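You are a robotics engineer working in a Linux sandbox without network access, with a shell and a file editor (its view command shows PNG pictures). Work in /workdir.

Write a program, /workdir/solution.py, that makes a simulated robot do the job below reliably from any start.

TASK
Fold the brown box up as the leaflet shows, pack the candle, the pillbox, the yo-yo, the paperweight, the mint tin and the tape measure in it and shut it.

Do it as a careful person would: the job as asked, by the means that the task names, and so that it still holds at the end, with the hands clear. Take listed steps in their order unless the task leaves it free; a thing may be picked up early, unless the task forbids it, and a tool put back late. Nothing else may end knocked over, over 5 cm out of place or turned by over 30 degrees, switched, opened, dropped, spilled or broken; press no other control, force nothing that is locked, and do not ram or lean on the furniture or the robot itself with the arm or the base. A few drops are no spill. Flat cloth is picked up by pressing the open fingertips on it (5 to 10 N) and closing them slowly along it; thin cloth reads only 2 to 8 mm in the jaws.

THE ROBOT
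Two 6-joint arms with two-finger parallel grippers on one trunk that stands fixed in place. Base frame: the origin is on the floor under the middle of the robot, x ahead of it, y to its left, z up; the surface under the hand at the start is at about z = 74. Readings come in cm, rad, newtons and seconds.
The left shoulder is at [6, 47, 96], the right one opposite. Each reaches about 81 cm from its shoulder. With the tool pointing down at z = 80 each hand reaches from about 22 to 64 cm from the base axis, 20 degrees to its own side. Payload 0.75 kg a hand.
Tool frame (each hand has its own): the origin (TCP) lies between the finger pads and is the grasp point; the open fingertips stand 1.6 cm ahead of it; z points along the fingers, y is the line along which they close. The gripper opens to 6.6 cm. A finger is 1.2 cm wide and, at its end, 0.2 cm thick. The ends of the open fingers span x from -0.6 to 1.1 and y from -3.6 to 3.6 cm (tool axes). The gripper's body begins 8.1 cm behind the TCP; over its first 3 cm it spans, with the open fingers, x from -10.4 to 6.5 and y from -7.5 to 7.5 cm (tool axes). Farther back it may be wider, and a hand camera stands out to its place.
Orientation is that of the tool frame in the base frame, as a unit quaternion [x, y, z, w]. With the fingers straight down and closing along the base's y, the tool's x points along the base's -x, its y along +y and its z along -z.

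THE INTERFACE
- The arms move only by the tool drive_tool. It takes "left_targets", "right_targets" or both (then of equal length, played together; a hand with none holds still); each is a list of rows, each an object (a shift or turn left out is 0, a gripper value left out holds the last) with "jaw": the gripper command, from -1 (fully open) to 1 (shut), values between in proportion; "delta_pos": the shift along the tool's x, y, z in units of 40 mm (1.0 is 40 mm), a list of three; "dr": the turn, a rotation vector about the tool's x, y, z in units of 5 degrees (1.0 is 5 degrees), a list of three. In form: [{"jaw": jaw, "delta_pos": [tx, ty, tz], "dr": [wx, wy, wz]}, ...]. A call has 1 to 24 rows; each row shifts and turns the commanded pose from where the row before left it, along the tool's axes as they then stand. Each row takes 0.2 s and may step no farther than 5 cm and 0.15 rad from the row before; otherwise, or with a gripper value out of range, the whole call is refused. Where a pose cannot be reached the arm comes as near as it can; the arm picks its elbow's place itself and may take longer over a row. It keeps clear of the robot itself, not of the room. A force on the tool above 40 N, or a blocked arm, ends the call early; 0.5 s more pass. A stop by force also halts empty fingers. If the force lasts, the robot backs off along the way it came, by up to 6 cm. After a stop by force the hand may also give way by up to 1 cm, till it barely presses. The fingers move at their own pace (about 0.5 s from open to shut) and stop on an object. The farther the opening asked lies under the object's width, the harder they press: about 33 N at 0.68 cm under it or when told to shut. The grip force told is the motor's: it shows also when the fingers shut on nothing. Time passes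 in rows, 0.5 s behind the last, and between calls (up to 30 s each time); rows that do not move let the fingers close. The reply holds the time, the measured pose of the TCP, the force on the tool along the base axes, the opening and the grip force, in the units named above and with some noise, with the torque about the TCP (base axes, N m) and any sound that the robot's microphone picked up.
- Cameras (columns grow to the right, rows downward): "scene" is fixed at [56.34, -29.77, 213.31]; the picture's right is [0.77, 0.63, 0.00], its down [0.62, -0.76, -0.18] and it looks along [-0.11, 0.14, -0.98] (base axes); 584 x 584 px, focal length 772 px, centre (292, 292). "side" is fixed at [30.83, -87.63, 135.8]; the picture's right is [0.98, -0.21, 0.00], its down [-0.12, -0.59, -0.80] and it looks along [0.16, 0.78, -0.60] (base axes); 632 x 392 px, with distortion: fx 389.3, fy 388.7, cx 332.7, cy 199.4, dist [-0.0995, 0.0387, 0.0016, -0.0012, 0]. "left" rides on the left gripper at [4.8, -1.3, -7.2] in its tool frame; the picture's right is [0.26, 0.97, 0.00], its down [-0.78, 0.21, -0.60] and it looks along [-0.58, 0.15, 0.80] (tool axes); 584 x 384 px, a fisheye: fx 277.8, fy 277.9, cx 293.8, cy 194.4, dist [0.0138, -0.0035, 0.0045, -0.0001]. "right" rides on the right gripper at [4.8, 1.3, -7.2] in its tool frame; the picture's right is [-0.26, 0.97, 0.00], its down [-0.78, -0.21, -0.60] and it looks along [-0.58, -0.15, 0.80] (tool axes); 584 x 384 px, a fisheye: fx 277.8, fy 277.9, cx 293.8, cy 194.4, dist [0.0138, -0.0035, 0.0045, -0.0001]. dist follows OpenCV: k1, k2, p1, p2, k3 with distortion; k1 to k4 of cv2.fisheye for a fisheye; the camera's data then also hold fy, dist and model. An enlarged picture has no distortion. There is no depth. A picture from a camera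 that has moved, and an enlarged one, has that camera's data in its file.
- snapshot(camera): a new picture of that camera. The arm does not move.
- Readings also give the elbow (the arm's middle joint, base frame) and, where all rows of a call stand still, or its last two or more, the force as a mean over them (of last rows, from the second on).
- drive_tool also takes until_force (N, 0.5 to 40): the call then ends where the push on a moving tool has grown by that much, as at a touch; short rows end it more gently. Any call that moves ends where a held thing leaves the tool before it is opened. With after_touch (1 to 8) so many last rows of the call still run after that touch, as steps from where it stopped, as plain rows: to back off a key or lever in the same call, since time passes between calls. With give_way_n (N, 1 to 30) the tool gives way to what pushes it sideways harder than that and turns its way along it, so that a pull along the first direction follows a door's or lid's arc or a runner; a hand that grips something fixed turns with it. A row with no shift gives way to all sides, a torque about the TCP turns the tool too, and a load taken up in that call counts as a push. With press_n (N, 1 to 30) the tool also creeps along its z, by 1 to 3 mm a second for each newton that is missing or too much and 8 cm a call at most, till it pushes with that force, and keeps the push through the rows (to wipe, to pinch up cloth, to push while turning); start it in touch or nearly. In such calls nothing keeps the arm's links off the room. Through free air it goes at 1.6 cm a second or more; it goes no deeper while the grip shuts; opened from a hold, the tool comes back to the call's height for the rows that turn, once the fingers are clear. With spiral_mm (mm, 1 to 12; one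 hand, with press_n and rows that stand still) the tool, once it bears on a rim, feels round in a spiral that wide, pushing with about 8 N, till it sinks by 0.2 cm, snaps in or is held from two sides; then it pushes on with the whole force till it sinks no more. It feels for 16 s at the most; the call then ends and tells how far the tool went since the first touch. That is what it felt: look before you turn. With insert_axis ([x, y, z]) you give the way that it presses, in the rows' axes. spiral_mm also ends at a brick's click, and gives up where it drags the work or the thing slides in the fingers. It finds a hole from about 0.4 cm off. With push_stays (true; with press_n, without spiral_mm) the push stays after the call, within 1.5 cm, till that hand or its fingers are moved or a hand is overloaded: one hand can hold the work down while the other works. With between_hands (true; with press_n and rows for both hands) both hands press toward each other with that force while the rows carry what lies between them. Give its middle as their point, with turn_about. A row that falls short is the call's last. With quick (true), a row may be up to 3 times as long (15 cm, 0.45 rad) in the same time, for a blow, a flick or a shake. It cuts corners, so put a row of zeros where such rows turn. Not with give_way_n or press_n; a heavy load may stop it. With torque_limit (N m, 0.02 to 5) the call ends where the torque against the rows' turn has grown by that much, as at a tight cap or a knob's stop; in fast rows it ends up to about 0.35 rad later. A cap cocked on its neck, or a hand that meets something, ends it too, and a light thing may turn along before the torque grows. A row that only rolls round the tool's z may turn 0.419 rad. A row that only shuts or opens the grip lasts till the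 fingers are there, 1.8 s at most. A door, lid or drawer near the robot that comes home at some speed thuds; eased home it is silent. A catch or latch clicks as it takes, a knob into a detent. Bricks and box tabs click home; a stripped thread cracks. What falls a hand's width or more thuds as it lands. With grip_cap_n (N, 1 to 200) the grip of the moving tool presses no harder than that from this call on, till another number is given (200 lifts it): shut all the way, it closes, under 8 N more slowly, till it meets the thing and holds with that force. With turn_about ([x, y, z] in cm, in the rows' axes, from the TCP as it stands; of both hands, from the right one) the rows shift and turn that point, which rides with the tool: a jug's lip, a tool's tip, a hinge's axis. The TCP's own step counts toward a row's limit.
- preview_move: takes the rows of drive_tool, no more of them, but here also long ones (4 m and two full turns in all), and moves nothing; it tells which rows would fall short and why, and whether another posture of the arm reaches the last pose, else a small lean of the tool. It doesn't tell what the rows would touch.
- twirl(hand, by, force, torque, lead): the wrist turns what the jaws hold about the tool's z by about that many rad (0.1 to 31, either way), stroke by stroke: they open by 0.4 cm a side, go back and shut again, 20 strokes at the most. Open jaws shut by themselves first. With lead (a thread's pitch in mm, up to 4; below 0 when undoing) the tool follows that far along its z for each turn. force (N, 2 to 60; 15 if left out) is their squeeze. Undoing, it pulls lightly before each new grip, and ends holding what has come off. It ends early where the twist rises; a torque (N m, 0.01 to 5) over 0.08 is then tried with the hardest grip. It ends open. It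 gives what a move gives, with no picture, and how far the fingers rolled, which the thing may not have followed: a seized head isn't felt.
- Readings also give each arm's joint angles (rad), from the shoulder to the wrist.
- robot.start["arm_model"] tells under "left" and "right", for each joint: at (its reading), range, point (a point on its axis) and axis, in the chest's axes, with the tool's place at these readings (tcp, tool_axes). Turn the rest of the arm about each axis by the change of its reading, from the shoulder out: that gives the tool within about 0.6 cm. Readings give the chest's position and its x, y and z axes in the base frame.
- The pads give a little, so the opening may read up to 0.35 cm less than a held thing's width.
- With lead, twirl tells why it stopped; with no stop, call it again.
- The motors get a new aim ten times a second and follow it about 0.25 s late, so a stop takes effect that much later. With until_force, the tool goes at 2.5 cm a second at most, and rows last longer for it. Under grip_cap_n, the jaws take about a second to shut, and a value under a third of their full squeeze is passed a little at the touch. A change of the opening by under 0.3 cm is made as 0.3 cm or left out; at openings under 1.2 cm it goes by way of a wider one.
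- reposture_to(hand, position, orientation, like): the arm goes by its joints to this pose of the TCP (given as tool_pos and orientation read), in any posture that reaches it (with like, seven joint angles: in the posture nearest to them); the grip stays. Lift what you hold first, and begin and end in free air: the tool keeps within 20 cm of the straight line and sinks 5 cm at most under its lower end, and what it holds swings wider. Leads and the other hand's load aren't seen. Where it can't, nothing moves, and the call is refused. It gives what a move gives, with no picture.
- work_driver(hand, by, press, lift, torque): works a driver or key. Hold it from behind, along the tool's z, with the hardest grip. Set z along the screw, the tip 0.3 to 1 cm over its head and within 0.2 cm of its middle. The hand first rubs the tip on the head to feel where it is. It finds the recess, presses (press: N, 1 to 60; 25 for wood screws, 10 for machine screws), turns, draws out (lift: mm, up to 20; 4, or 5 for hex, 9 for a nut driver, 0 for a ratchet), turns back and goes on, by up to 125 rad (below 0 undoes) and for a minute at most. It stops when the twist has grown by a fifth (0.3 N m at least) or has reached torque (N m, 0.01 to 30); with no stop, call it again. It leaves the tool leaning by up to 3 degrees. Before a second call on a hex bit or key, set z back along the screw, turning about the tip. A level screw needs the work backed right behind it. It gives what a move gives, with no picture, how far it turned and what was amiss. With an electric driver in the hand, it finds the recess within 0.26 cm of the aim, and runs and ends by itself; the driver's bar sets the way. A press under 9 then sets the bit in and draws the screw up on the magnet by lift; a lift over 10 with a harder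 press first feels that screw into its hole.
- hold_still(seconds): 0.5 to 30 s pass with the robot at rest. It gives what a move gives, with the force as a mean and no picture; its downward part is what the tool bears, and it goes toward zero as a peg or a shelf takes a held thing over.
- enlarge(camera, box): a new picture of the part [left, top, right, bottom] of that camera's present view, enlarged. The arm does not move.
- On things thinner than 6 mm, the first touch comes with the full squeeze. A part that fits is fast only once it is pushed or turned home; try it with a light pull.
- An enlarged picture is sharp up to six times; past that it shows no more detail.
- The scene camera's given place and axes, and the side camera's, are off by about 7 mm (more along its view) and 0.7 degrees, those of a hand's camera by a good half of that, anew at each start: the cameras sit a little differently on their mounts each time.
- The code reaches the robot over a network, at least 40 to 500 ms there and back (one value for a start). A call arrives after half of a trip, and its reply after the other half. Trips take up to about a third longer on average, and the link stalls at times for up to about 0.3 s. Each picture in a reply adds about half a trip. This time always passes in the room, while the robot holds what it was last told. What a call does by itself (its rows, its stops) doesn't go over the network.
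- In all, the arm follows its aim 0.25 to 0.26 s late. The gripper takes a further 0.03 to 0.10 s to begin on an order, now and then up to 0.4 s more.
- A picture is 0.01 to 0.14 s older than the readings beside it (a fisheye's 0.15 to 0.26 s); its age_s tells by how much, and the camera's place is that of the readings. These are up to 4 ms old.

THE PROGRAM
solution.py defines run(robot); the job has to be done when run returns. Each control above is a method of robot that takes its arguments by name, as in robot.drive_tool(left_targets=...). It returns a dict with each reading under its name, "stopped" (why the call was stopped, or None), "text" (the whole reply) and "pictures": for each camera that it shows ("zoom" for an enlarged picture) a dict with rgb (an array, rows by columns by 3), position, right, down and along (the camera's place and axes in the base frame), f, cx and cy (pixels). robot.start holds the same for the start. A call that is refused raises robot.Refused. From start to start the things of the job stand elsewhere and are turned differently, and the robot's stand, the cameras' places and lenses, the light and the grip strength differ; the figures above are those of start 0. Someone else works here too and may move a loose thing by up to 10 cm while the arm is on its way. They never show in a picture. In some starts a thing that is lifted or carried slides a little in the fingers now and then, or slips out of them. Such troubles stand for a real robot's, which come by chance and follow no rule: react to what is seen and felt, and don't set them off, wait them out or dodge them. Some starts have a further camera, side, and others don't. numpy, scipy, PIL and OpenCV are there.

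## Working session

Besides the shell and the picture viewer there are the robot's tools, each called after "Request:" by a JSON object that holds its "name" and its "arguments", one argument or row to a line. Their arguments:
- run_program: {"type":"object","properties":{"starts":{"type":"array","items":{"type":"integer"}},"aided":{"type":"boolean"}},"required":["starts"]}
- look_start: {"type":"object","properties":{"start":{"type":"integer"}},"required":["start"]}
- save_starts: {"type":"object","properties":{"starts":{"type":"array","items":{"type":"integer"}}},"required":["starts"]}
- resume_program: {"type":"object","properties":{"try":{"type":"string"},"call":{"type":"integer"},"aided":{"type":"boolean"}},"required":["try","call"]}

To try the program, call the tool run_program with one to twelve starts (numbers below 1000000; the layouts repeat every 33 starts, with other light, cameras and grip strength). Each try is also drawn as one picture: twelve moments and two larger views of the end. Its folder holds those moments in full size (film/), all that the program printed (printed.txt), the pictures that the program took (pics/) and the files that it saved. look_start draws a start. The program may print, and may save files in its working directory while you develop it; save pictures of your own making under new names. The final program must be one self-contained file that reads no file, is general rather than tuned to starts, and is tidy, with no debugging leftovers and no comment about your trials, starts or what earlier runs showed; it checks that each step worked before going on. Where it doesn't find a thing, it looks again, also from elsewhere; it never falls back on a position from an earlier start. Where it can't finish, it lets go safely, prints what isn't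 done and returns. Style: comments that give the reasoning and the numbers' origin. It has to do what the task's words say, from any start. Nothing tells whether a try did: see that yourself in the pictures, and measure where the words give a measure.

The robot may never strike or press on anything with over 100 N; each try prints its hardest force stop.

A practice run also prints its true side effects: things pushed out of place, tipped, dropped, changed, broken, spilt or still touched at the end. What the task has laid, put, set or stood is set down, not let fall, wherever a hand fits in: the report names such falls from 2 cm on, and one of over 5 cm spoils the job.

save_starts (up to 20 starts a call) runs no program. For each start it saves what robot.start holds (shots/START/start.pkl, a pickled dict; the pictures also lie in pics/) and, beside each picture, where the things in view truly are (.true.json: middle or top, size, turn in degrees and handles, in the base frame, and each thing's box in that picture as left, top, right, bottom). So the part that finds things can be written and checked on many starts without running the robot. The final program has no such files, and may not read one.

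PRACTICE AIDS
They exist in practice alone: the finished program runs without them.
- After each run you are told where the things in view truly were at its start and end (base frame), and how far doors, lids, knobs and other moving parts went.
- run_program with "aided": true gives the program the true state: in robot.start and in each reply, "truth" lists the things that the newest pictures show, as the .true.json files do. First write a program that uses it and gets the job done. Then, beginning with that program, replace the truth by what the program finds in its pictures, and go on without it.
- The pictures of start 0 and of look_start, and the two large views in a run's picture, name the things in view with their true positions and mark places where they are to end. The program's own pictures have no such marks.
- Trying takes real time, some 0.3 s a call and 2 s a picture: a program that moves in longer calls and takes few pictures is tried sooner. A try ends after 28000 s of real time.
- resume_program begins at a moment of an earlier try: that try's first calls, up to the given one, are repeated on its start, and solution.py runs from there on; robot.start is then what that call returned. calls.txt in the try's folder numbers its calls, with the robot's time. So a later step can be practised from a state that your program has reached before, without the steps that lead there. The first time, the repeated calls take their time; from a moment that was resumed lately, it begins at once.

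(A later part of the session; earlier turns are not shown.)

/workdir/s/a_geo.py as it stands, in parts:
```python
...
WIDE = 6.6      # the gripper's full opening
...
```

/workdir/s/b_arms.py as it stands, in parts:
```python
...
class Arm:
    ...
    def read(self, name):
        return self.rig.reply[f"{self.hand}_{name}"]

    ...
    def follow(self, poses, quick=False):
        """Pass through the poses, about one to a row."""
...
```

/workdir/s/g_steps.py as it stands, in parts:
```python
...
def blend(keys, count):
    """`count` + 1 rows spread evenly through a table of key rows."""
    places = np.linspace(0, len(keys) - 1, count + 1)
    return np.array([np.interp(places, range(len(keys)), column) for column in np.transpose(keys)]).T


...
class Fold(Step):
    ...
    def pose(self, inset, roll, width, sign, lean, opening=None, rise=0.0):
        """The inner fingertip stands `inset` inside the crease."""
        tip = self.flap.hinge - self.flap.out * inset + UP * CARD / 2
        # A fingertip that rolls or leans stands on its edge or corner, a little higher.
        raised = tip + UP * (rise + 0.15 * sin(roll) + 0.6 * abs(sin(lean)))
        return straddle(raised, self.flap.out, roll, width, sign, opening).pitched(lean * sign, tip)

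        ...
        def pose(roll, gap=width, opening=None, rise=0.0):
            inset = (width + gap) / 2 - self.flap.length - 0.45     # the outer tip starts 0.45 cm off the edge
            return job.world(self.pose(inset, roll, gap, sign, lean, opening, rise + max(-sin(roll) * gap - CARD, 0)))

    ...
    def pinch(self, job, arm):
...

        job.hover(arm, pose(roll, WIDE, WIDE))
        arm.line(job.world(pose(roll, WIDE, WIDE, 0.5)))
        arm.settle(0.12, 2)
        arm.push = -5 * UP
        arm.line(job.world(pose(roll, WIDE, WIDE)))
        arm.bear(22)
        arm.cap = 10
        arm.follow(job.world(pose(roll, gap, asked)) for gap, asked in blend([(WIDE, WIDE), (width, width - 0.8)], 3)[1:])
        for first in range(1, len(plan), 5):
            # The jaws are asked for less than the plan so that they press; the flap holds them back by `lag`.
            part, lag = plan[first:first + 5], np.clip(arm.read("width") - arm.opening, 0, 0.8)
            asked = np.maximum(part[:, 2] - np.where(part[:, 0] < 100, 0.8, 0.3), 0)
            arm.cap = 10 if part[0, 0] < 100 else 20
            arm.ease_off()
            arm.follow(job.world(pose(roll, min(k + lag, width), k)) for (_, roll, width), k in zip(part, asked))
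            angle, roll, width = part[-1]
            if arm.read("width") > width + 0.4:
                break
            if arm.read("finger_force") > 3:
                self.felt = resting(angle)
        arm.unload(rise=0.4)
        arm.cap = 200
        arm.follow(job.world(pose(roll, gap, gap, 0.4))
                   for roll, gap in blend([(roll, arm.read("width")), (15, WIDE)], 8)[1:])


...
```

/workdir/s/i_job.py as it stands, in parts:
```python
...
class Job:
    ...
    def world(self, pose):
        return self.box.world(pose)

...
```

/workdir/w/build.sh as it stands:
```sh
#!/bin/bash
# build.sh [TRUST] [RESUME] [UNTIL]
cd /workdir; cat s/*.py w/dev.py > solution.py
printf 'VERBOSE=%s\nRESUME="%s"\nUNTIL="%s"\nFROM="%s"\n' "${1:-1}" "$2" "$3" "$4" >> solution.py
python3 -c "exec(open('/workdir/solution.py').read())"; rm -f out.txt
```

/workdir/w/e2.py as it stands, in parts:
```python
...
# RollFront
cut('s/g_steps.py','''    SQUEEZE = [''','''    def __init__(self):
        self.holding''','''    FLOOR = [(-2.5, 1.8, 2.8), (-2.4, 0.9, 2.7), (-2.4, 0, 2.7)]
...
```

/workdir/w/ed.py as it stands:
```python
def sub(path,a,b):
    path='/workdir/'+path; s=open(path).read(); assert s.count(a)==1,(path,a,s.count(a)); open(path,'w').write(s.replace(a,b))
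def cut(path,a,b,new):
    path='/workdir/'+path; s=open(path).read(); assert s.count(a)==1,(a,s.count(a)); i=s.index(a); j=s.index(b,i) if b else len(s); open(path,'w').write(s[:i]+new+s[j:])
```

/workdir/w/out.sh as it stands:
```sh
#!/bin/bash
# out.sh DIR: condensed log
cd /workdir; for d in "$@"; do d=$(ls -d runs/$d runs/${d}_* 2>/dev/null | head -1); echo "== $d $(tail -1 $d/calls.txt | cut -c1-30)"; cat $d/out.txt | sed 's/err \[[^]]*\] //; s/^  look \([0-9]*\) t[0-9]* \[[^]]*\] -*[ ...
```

```bash
cd /workdir && cat w/trc.sh; w/trc.sh 079_start2 508 516; echo; w/trc.sh 079_start5 455 463; echo; w/trc.sh 079_start8 486 496; echo; w/trc.sh 079_start9 134 143; echo;  w/trc.sh 079_start9 544 553; grep -o "out of reach.*" runs/079_start9/out.txt
```

```text
trc () 
{ 
    awk -v a=$2 -v b=$3 '($1>=a && $1<=b && $1+0>0)' runs/$1/trace.txt | sed 's/  */ /g; s/\[ /[/g; s/ \]/]/g; s/\. / /g; s/ way .*//' | cut -c1-130
}
trc "$@"
508 908 r 2 [10.23 -22.48 0.4] e [-0.03 0.11 -0.22] F [-2 -0 8.] p8 w6.6/6.59 f0.0
509 909 r 2 [10.23 -22.48 0.4] e [-0.01 0.08 -0.24] F [-0 -0 18.] p20 w6.6/6.59 f0.0
510 911 r 2 [10.23 -22.48 0.4] e [-0 0.08 -0.24] F [2 1 19.] p23 w6.6/6.59 f0.1
511 912 r 2 [10.23 -22.48 0.4] e [0 0.07 -0.23] F [7 2 22.] p26 w6.6/6.59 f0.0
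512 913 r 3 [9.89 -22.48 0.4] e [0.19 0.11 -0.21] F [11 3 21.] p26 w5.1/6.25 f8.9
513 915 r 5 [9.56 -22.48 1.06] e [0.25 0.05 -0.2] F [10 4 21.] p26 w4.6/5.85 f8.7
514 917 r 2 [9.56 -22.48 1.46] e [-0.31 -0.11 -0.29] F [5 1 -7.] p0 w4.6/4.74 f0.3
515 919 r 8 [10.12 -22.41 1.69] e [0.11 0.13 -0.09] F [-2 0 0.] p0 w6.6/6.59 f0.1
516 923 r 18 Q [-0.12 -35.68 18.] e [-0.02 0.1 -0.15] F [10 -2 -2.] p0 w6.6/6.59 f0.1

455 740 r 2 [10.23 -22.48 0.4] e [-0.08 0.01 -0.46] F [4 1 5.] p8 w6.6/6.59 f0.0
456 741 r 2 [10.23 -22.48 0.4] e [-0.08 -0.01 -0.5] F [6 2 13.] p20 w6.6/6.59 f0.1
457 742 r 2 [10.23 -22.48 0.4] e [-0.09 -0.01 -0.52] F [-3 -1 19.] p27 w6.6/6.53 f0.0
458 743 r 2 [10.23 -22.48 0.4] e [-0.09 -0.01 -0.52] F [1 1 20.] p30 w6.6/6.53 f0.1
459 744 r 3 [9.89 -22.48 0.4] e [0.09 -0.01 -0.49] F [12 5 22.] p30 w5.1/6.26 f9.7
460 746 r 5 [9.56 -22.48 1.06] e [0.2 0 -0.43] F [16 6 17.] p30 w4.6/5.83 f9.1
461 748 r 2 [9.56 -22.48 1.46] e [-0.08 -0.08 -0.24] F [8 3 -7.] p0 w4.6/4.67 f0.0
462 750 r 8 [10.12 -22.41 1.69] e [-0.09 0.01 -0.28] F [-5 -1 -1.] p0 w6.6/6.56 f0.0
463 754 r 17 Q [-0.37 -35.07 18.] e [0.03 0.01 -0.02] F [11 -4 -2.] p0 w6.6/6.56 f0.0

486 762 r 2 [-10.12 -22.5 0.3] e [0.13 -0.08 -0.07] F [-1 -0 6.] p8 w6.6/6.59 f0.0
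487 763 r 2 [-10.12 -22.5 0.3] e [0.13 -0.07 -0.1] F [-5 -3 13.] p20 w6.6/6.59 f0.1
488 764 r 2 [-10.12 -22.5 0.3] e [0.14 -0.07 -0.1] F [1 1 16.] p28 w6.6/6.59 f0.0
489 765 r 2 [-10.12 -22.5 0.3] e [0.14 -0.07 -0.11] F [-5 -1 21.] p33 w6.6/6.58 f0.1
490 766 r 3 [-9.78 -22.5 0.3] e [-0.06 -0.08 -0.11] F [-7 -3 20.] p33 w5.1/6.14 f8.5
491 768 r 5 [-9.42 -22.5 0.93] e [0.02 -0.06 -0.16] F [-10 -4 24.] p33 w4.5/5.34 f4.9
492 769 r 5 [-8.85 -22.5 1.31] e [0.35 -0.06 -0.32] F [-11 -3 25.] p33 w3.7/3.73 f0.2
493 771 r 5 [-8.08 -22.5 1.29] e [-0.04 -0.05 -0.04] F [4 1 6.] p0 w3.1/3.25 f0.0
494 773 r 2 [-8.12 -22.55 2.12] e [-0.06 0.03 0.45] F [7 3 -8.] p0 w3.1/3.0 f0.1
495 774 r 2 [-8.12 -22.55 2.12] e [-0.14 -0.01 0.56] F [11 4 -7.] p0 w4.8/4.7 f0.0
496 775 r 2 [-6.39 -22.53 4.57] e [-0.1 -0.14 0.39] F [-2 0 -7.] p0 w4.8/4.7 f0.1

134 187 r 1 [11.38 -0 0.8] e [-0.06 -0.09 -0.22] F [17 14 -8.] p0 w6.6/6.59 f0.1
135 188 r 1 [11.38 -0 0.3] e [-0.1 -0.25 -0.04] F [-10 -9 13.] p5 w6.6/6.6 f0.2
136 189 r 2 [11.38 -0 0.3] e [-0.09 -0.21 -0.04] F [-11 -10 13.] p8 w6.6/6.6 f0.2
137 190 r 2 [11.38 -0 0.3] e [-0.09 -0.21 -0.05] F [-10 -9 18.] p16 w6.6/6.6 f0.1
138 191 r 2 [11.38 -0 0.3] e [-0.09 -0.21 -0.05] F [6 4 22.] p19 w6.6/6.6 f0.2
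139 192 r 3 [11.02 -0 0.3] e [0.11 -0.18 -0.07] F [7 4 20.] p19 w5.1/6.25 f8.8
140 194 r 5 [10.69 0 1.08] e [0.15 -0.18 0.] F [5 4 21.] p19 w4.6/5.84 f8.4
141 195 r 2 [10.69 0 1.48] e [-0.09 -0.14 -0.17] F [13 13 -8.] p0 w4.6/4.76 f0.8
142 197 r 8 [11.26 0 1.59] e [-0.22 -0.07 -0.14] F [-12 -11 3.] p0 w6.6/6.57 f0.1
143 202 r 20 Q [15.25 -18.28 14.53] e [0.06 0.09 -0.29] F [14 4 -3.] p0 w6.6/6.57 f0.0

544 894 r 2 [10.49 -22.56 0.48] e [-0.07 -0.03 0.1] F [1 -1 15.] p8 w6.6/6.6 f0.2
545 895 r 2 [10.49 -22.56 0.48] e [-0.05 -0.05 0.09] F [-4 -3 19.] p14 w6.6/6.6 f0.1
546 896 r 2 [10.49 -22.56 0.48] e [-0.06 -0.08 0.08] F [2 -1 21.] p17 w6.6/6.6 f0.0
547 897 r 3 [10.19 -22.56 0.48] e [-0.04 -0.09 0.06] F [6 2 21.] p17 w5.2/5.98 f8.9
548 899 r 5 [9.91 -22.57 1.22] e [-0.07 -0.12 0.04] F [4 -1 21.] p17 w4.8/5.63 f8.4
549 900 r 5 [9.38 -22.57 1.77] e [0.16 -0.18 -0.] F [4 1 12.] p17 w4.2/4.58 f5.1
550 902 r 5 [8.54 -22.56 1.88] e [0.79 -0.19 -0.21] F [10 2 10.] p17 w3.9/3.98 f3.1
551 903 r 2 [9.33 -22.75 2.49] e [-0.36 -0.18 -0.7] F [0 1 -6.] p0 w3.9/3.93 f0.0
552 904 r 2 [9.33 -22.75 2.49] e [-0.17 -0.24 -0.45] F [3 1 -6.] p0 w5.5/5.53 f0.1
553 905 r 2 [7.79 -23.65 4.9] e [0.37 -0.13 -0.27] F [10 3 -9.] p0 w5.5/5.53 f0.1
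out of reach, approached as far as the arm can: row 2 (row 2: joint 6 at its end (1 is at the shoulder); short by 0.4 cm and 0.105 rad)']
```

```bash
cd /workdir && python3 - <<'F'
exec(open('w/ed.py').read())
P='s/g_steps.py'
sub(P,'''        arm.follow(job.world(pose(roll, gap, asked)) for gap, asked in blend([(WIDE, WIDE), (width, width - 0.8)], 3)[1:])
''','''        arm.follow(job.world(pose(roll, *k)) for k in blend([(WIDE, WIDE), (width, width - 0.8)], 3)[1:])
        stalled = 0.4 + np.clip(arm.read("width") - width, 0, 0.5)      # the jaws may be off the plan from the start
''')
sub(P,'''            if arm.read("width") > width + 0.4:
                break
            if arm.read("finger_force")''','''            if arm.read("width") > width + stalled:
                break
            if arm.read("finger_force")''')
F
cat s/f_room.py; cat w/mock.py; python3 w/mock.py 3 18
```

```text
# ------------------------------------------------------------------------------------------ the table's map

CARD_WARMTH = 0.46      # how much warmer card is than the grey table, under any light
BOARD_TOP, THING_TOP, BASKET_TOP = 0.9, 3.6, 7.6       # heights over the table


def neutral_of(view, seen):
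    """Warmth and lightness of the table, the commonest bright and colourless surface in a view."""
    warm, light = warmth(view)[seen], lightness(view)[seen]
    plain = (abs(warm) < 0.25) & (light > np.percentile(light, 35))
    counts, edges = np.histogram(warm[plain], 25, (-0.25, 0.25))
    common = plain & (abs(warm - edges[counts.argmax()] - 0.01) < 0.03)
    return np.median(warm[common]), np.median(light[common])


def find_box(camera, box, turns):
    """Slide the box's silhouette over the card-coloured parts of the table, turned by each of `turns`."""
    grid = Grid((0, -90), (90, 45), 0.5)
    view, seen = grid.view(camera, TABLE), ~camera.misses(grid.points(TABLE))
    neutral, table_light = neutral_of(view, seen)
    card = np.clip((warmth(view) - neutral) / CARD_WARMTH * 2 - 1, -1, 1)
    card[~seen | ((card < 0) & (lightness(view) < table_light - 0.7))] = 0      # the robot hides what lies there
    patch = Grid(box.origin[:2] - 40, box.origin[:2] + 40.1, grid.cell)
    shape = box.cast(camera.p, unit(patch.points(TABLE) - camera.p))[1] >= 0
    rim = morph(shape, cv2.MORPH_DILATE, 4) & ~shape
    # The rim weighs as much as the shape, so a stretch of wooden floor scores nothing.
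    template = (shape / shape.sum() - rim / rim.sum()).astype(np.float32)
    best = (-np.inf,)
    for angle in turns:
        turned = cv2.warpAffine(template, cv2.getRotationMatrix2D((80, 80), -float(angle), 1), (161, 161))
        score = cv2.filter2D(card.astype(np.float32), -1, turned, borderType=cv2.BORDER_CONSTANT)
        cell = np.unravel_index(score.argmax(), score.shape)
        best = max(best, (score[cell], *grid.xy[cell], angle))
    score, x, y, angle = best
    return box.moved((x, y, TABLE), (box.yaw + angle + 180) % 360 - 180), score


def parts_of(mask):
    """The connected parts of a mask, largest first."""
    count, labels, stats, _ = cv2.connectedComponentsWithStats(mask.astype(np.uint8))
    return [labels == k for k in sorted(range(1, count), key=lambda k: -stats[k, cv2.CC_STAT_AREA])]


def filled(shape, corners):
    return cv2.fillPoly(np.zeros(shape, np.uint8), [np.round(corners).astype(np.int32)], 1) > 0


def points_of(mask):
    return cv2.findNonZero(mask.astype(np.uint8))


class Room:
    """Where the table ends and how high the things on it stand."""
    LEVELS = vec(0, 1.6, 4.2, 6.2, 8.3, 11, 15, 20)

    def __init__(self, cameras, blank):
        """The pictures differ in where the arms stand; the brightest of them shows each spot."""
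        self.caution = 0.0      # room that is asked on top, after a move was refused
        grid = self.grid = Grid((5, -85), (90, 65), 0.4)
        views = np.array([grid.view(camera, TABLE) for camera in cameras])
        behind = np.array([camera.misses(grid.points(TABLE)) for camera in cameras])
        brightest = (np.array([blur(lightness(view), 2) for view in views]) - 9 * behind).argmax(0)
        view, seen = np.take_along_axis(views, brightest[None, ..., None], 0)[0], ~behind.all(0)
        neutral, table_light = neutral_of(view, seen)
        warm, light = blur(warmth(view), 1) - neutral, lightness(view) - table_light
        on_blank = morph(panel_under(blank.local(grid.points(TABLE))[..., :2]) >= 0, cv2.MORPH_DILATE, 5)

        blue = parts_of(morph(seen & (warm < -0.25), cv2.MORPH_CLOSE, 1))
        if not blue:
            raise Unfinished("the board is not in view")
        board = filled(seen.shape, cv2.boxPoints(cv2.minAreaRect(points_of(blue[0]))))
        self.off_board = grid.distance_to(board)
        open_ground = morph(seen, cv2.MORPH_ERODE, 2) & ~on_blank & (self.off_board > 1.5)

        # The table's near edge is the line that best parts its grey from the wooden floor and the robot's stand.
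        near = open_ground & (abs(grid.xy[..., 1]) < 45) & (grid.xy[..., 0] < 55)
        votes, lines = np.where((abs(warm) < 0.12) & (light > -0.45), 1, -1)[near], []
        for heading in range(-70, 71, 2):
            inward = vec(cos(heading), sin(heading))
            below, marks = np.histogram(grid.xy[near] @ inward, np.arange(0, 40, grid.cell), weights=votes)
            lines.append((np.cumsum(below).min() + votes[grid.xy[near] @ inward < 0].sum(),
                          marks[np.cumsum(below).argmin() + 1], *inward))
        self.edge = vec(*min(lines)[1:])

        # Leaflet and baskets are cream-coloured, a little warmer than the table even where that is shaded.
        standing = open_ground & (abs(warm) > 0.055) & (self.support(grid.xy) > 2)
        self.height = np.select([self.off_board < -1.8, board], [THING_TOP, BOARD_TOP], 0.0)
        brown = morph(warm > 0.2, cv2.MORPH_OPEN, 2)
        for part in parts_of(morph(morph(standing, cv2.MORPH_OPEN, 1), cv2.MORPH_CLOSE, 2)):
            if part.sum() * grid.cell ** 2 > 25:
                part = filled(part.shape, cv2.convexHull(points_of(part)))
                if len(parts_of(part & brown)) > 4:
                    # The leaflet, known by its many drawings, leans back: it rises by 1.3 cm a cm at most.
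                    self.height[part] = (1 + 1.3 * grid.cell * np.cumsum(part, axis=1))[part]
                else:
                    self.height[morph(part, cv2.MORPH_DILATE, 3)] = BASKET_TOP
        self.clear = np.array([grid.distance_to(self.height > max(level - 0.6, 0)) for level in self.LEVELS])

    def support(self, points):
        """How far inside the table's edge the points lie."""
        return points[..., :2] @ self.edge[1:] - self.edge[0]

    def clearance(self, points):
        """Level distance from each point to the nearest thing that stands as high."""
        level = np.clip(np.searchsorted(self.LEVELS, points[..., 2] - TABLE, "right") - 1, 0, None)
        cells = np.clip(np.round(self.grid.cells(points)), 0, vec(*self.height.shape[::-1]) - 1).astype(int)
        return self.clear[level, cells[..., 1], cells[..., 0]]

    def ease(self, hand, p, R):
        return np.minimum(ease(hand, p, R), self.clearance(outline_of(p, R)).min(-1) - 0.8) - self.caution


class Need(NamedTuple):
    """What a step asks of one arm: any one of the ways, each a few key poses in the box frame."""
    hand: str
    ways: dict


class Places:
    """Many places for the box, judged all at once."""

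    def __init__(self, room, origins, yaws):
        self.room, self.origins, self.yaws = room, origins, yaws
        self.R = turn(UP, yaws)

    def points(self, local):
        return self.origins[:, None] + local @ np.swapaxes(self.R, 1, 2)

    def only(self, chosen):
        return Places(self.room, self.origins[chosen], self.yaws[chosen])

    def footing(self, box):
        """Room round the box; its floor and side walls have to lie on the table."""
        clear = self.room.clearance(self.points(box.local(box.edges()[::4]))).min(1) - 0.6
        reach = HALF_WIDTH + (4.2 if box.angles["near side"] < 50 else 0)
        feet = [(-reach, 0, 0)] + [(-9, y, 0) for y in (-8, 8)] + [(-7, -26, 0)]
        return np.minimum(clear, self.room.support(self.points(np.array(feet))).min(1))

    def ease(self, hand, poses):
        p, R = self.points(np.array([pose.p for pose in poses])), self.R[:, None] @ np.array([pose.R for pose in poses])
        return np.fmin(self.room.ease(hand, p, R).min(1), wrist_ease(inverse(hand, p, R)))

    def suit(self, needs):
        worst = np.full(len(self.yaws), 9.0)
        for need in needs:
            worst = np.minimum(worst, np.max([self.ease(need.hand, poses) for poses in need.ways.values()], 0))
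        return worst


def place_of(room, box):
    return Places(room, box.origin[None], vec(box.yaw))


def best_way(room, box, need):
    """The first way that has room enough, or else the roomiest."""
    here = place_of(room, box)
    return max(need.ways, key=lambda way: min(here.ease(need.hand, need.ways[way])[0], 0.5))


def better_place(room, box, needs, later, carry):
    """Where to move the box for `needs`, with an eye on `later`; None if it is as well off where it is."""
    here = place_of(room, box)
    now = here.suit(needs)[0]
    if now >= 0:
        return None
    yaws = np.arange(-60, 36, 4.0) if carry.turns else box.yaw
    x, y, yaw = (k.ravel() for k in np.meshgrid(np.arange(26, 50.0), np.arange(-38, -4.0), yaws))
    places = Places(room, np.c_[x, y, np.full_like(x, TABLE)], yaw)
    least = min(here.footing(box)[0], 0.3) - 0.3
    for share in (1, 0.75, 0.5, 0.25):      # the way there has to be as free as the place itself
        on_the_way = Places(room, box.origin + (places.origins - box.origin) * share,
                            box.yaw + (places.yaws - box.yaw) * share)
        places = places.only(on_the_way.footing(box) >= least)
        if not len(places.yaws):
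            return None
    suit = np.minimum(places.suit(needs + [carry.need]), places.footing(box) + 1)
    trip = np.linalg.norm(places.origins - box.origin, axis=1) + abs(places.yaws - box.yaw) / 4
    best = np.argmax(np.minimum(suit, 1.5) + 0.3 * np.clip(places.suit(later), -4, 1) - 0.02 * trip)
    return box.moved(places.origins[best], places.yaws[best]) if suit[best] > now + 0.3 else None
exec(open('/workdir/w/load.py').read())
DEAD_BAND=DEAD_BAND*0; DEAD_BAND_PER_SAG=DEAD_BAND; SOFTNESS=SOFTNESS*0
class Robot:
    class Refused(Exception): pass
    def __init__(s,st):
        s.start=st; s.r=dict(st); s.t=0; s.n=0; s.worst={}; s.gaps={}; s.tag=''; s.room=None
    def drive_tool(s,quick=False,grip_cap_n=None,**k):
        (key,rows),=k.items(); h=key[:-8]; p,R=s.cmd[h]; assert 1<=len(rows)<=24
        for r in rows:
            d=vec(*r['delta_pos'])*4; w=np.radians(vec(*r['dr'])*5); m=3 if quick else 1; assert np.linalg.norm(d)<=5*m and np.linalg.norm(w)<=.15*m
            p=p+R@d; R=R@spin(w); e=ease(h,p,R); c=s.room.clearance(outline_of(p,R)).min() if s.room else 9
            o=s.worst.get(s.tag,(9,9)); s.worst[s.tag]=(min(o[0],e),min(o[1],c))
            oh='left' if h=='right' else 'right'; g=gap_between(body_of(h,inverse(h,p,R),(1-r['jaw'])*3.3),body_of(oh,inverse(oh,*s.cmd[oh]),s.r[oh+'_width'])); s.gaps[s.tag]=min(s.gaps.get(s.tag,9),g)
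        s.cmd[h]=(p,R); q=inverse(h,p,R); q=q+sag_of(h,q); p,R=forward(h,q)[:2]; s.t+=.2*len(rows)+.8; s.n+=1
        s.r.update({h+'_tool_pos':p,h+'_orientation':Rotation.from_matrix(R).as_quat(),h+'_joint angles':np.insert(q,2,0),h+'_width':max((1-r['jaw'])*3.3,5.3*(s.tag[:4]=='Fold' and r['jaw']==1 and grip_cap_n!=20)),h+'_ft_force':[0,0,35],'stopped':None,'text':'','time_s':s.t}); return s.r
    def hold_still(s,seconds): s.t+=seconds; return s.r
class Mock(Job):
    def note(s,t): pass
    def survey(s):
        t=s.T['brown box']; s.box=s.blank=Box((*t['centre'][:2],74),t['yaw']%360-180); s.overviews=[s.whole]; s.map_room(); s.rig.robot.room=s.room
    def calibrate(s,arm):
        ps=[eased(arm.hand,s.world(k),spare=1) for k in view_poses(arm.hand)]; ok=[p for p in ps if s.room.ease(arm.hand,p.p,p.R)>=0]; s.log.append(f'cal{len(ok)}'); s.rig.robot.tag='cal'
        for p in ok: s.travel(arm,p)
    def box_has_moved(s): return False
    def find_things(s):
        if not hasattr(s,'things'): s.things={k.name:Thing(k,vec(*s.T[k.name]['centre'][:2],74.9),s.T[k.name]['yaw']+90*(k.period==60)) for k in KINDS}
        s.things={n:(t._replace(foot=cell_of(s.box,t.kind),heading=s.box.yaw+90) if n in s.step.set_in else t) for n,t in s.things.items()}
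        return dict(s.things)
    def way(s,need):
        w=super().way(need); e=place_of(s.room,s.box).ease(need.hand,need.ways[w])[0]
        if e<0: s.log.append(f'[{s.rig.robot.tag} {e:.1f}]')
        return w
    def work_through(s,step,later):
        s.step=step; s.rig.robot.tag=type(step).__name__[:6]+''.join(w[0] for w in step.name.split()[-3:]); super().work_through(step,later)
    def look(s,hinges=()):
        s.clear_view(s.surround(1),s.right); A=s.box.angles; st=getattr(s,'step',None)
        if not hinges: return
        if isinstance(st,Fold): h=hinges[0]; A[h]=17 if A[h]<9 else 37 if A[h]<30 and st.bend_to>100 else st.wanted+6
        elif isinstance(st,Ear): A[hinges[1]]=65
        elif isinstance(st,RaiseFront): A.update({'front wall':41,'wall top':30})
        elif isinstance(st,RollFront): A.update(ROLLED); s.rig.clicks=2
        elif isinstance(st,BackEars): A.update({h:92 for h in hinges})
        elif isinstance(st,RaiseBack): A['back wall']=30
        elif isinstance(st,Shut): A.update({'back wall':90,'lid':90})
_c=Carry.run
def cr(self,job,place):
    job.log.append(f'{job.rig.robot.tag}>({place.origin[0]:.0f},{place.origin[1]:.0f},{place.yaw:.0f})'); t=job.rig.robot.tag; job.rig.robot.tag='carry'; _c(self,job,place); job.rig.robot.tag=t
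Carry.run=cr
def take(self,job,thing,move):
    a=job.arms[move.hand]; job.travel(a,move.pick.shifted(4.8*UP)); a.line(move.pick); a.line(move.raised,move.over,move.put); a.line(move.put.shifted(5*UP))
    R=move.put.R@move.pick.R.T; foot=move.put.p+R@(thing.foot-move.pick.p); old=job.things[thing.kind.name]; job.things[thing.kind.name]=Thing(old.kind,foot,old.heading+np.degrees(rotation_vector(R)[2]))
    job.log.append(f"{thing.kind.name[0]}{move.hand[0].upper()}{np.degrees(np.arccos(min(-move.pick.R[2,2],1))):.0f}"+('' if move.packs else f'({foot[0]:.0f},{foot[1]:.0f})'))
    if move.packs: self.set_in.add(thing.kind.name)
_pl=Transfer.plan
Pack.take=take; Pack.bring=lambda *a:None; Pack.tries=15
if __name__=='__main__':
  for n in map(int,sys.argv[1:]):
    st,T=start(n); r=Robot(st); j=Mock(r); j.T=T; r.cmd={a.hand:a.sent[:2] for a in j.rig.arms}; j.log=[]; t0=time.time(); j.run()
    print(n,f't{r.t:.0f} n{r.n} cpu{time.time()-t0:.0f}',' '.join(k for k in j.log if k!='cal8' and not re.match('[cpymt][LR]',k)),'maxpitch',max([int(re.match(r'..(\d+)',k)[1]) for k in j.log if re.match(r'[cpymt][LR]\d',k)],default=-1),'| BAD',' '.join(f'{k}:{a:.1f}/{b:.1f}' for k,(a,b) in r.worst.items() if a<-.8 or b<0 and k[:4]!='Pack'),'| GAP',' '.join(f'{k}:{g:.1f}' for k,g in r.gaps.items() if g<0))
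Stopped (a pose is out of the left arm's reach); looking again.
Stopped (a pose is out of the left arm's reach); looking again.
Stopped (a pose is out of the left arm's reach); looking again.
Stopped (a pose is out of the left arm's reach); looking again.
Stopped (a pose is out of the left arm's reach); looking again.
3 t1114 n512 cpu17 cal6 cal>(26,-31,-53) cal4 Foldtns>(33,-37,-60) Earbei>(44,-31,-60) Foldtwt>(43,-33,-56) RaiseFtfw>(31,-38,-56) RaiseFtfw>(26,-29,-32) [RaiseFtfw -5.0] [RaiseFtfw -0.8] RollFriis>(31,-24,-40) [RollFriis -5.9] Foldtfw>(36,-25,-32) Foldtnw>(47,-35,-56) Foldtnw>(49,-33,-56) [Foldtnw -0.7] Foldftt>(49,-29,-48) [Foldftt -0.2] [BackEatbe -25.6] [RaiseBtbw -4.6] [RaiseBtbw -25.6] Packttm>(26,-36,-12) Packttm>(32,-28,-8) Packttm>(32,-28,-4) Shutstl>(26,-22,4) [Shutstl -2.9] [Shutstl -1.9] [Shutstl -5.0] maxpitch 25 | BAD carry:0.5/-4.8 Foldtfs:1.8/-0.4 Earbei:2.5/-0.4 RaiseFtfw:-0.9/-2.2 RollFriis:-6.0/0.4 Foldtfw:1.0/-5.2 Shutstl:-1.8/-0.4 | GAP 
Stopped (a pose is out of the left arm's reach); looking again.
18 t1286 n555 cpu13 cal>(43,-21,15) Foldtfs>(46,-22,-16) Earfei>(40,-23,16) RaiseFtfw>(40,-21,20) RollFriis>(39,-13,4) [RollFriis -0.4] Packttm>(42,-18,4) Shutstl>(39,-12,12) [Shutstl -1.0] maxpitch 35 | BAD  | GAP RollFriis:-2.5
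```

View /workdir/shots/3/pics/000_scene.png

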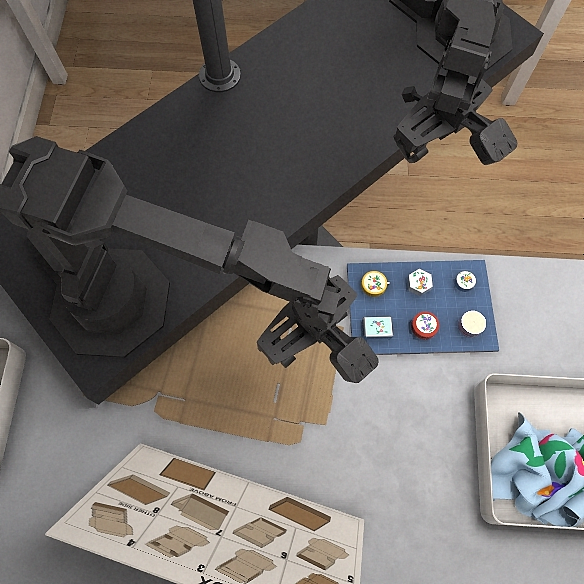

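```bash
cd /workdir && w/build.sh 1 "" "" "" && cat > w/o2.sh <<'F'
#!/bin/bash
# very condensed log
cd /workdir; W=${W:-100} w/out.sh "$@" | sed 's/way [lr] [^;]*;//g; s/move \([0-9]*\) \([a-z]*\)[^;]* \(l\|r\)\(eft\|ight\)[^;]*;/m\1 \2 \3;/g; s/cal right.*//; s/looking again.;//g; s/the force on the tool passed its limit at//g; s/ \(taken\|nested\|in\|down\) F[^;]*;//g; s/packing the[^:]*:/pack:/; s/ \(folding\|turning\|raising\|rolling\|squaring\) the / /; s/ nfe0\/-[0-9]*//g; s/ [fn]be0\/-[0-9]*//g; s/\([0-9]\)\/[0-9]*;/\1;/g; s/ [fn]be[0-9]*\/[0-9]*//g; s/;  */;/g; s/;@[0-9]*;/;/g' | tr '\n' '|' | sed 's/|==/\n==/g' | cut -c1-${C:-2600}; echo
F
chmod +x w/o2.sh
```

```text
(no output)
```

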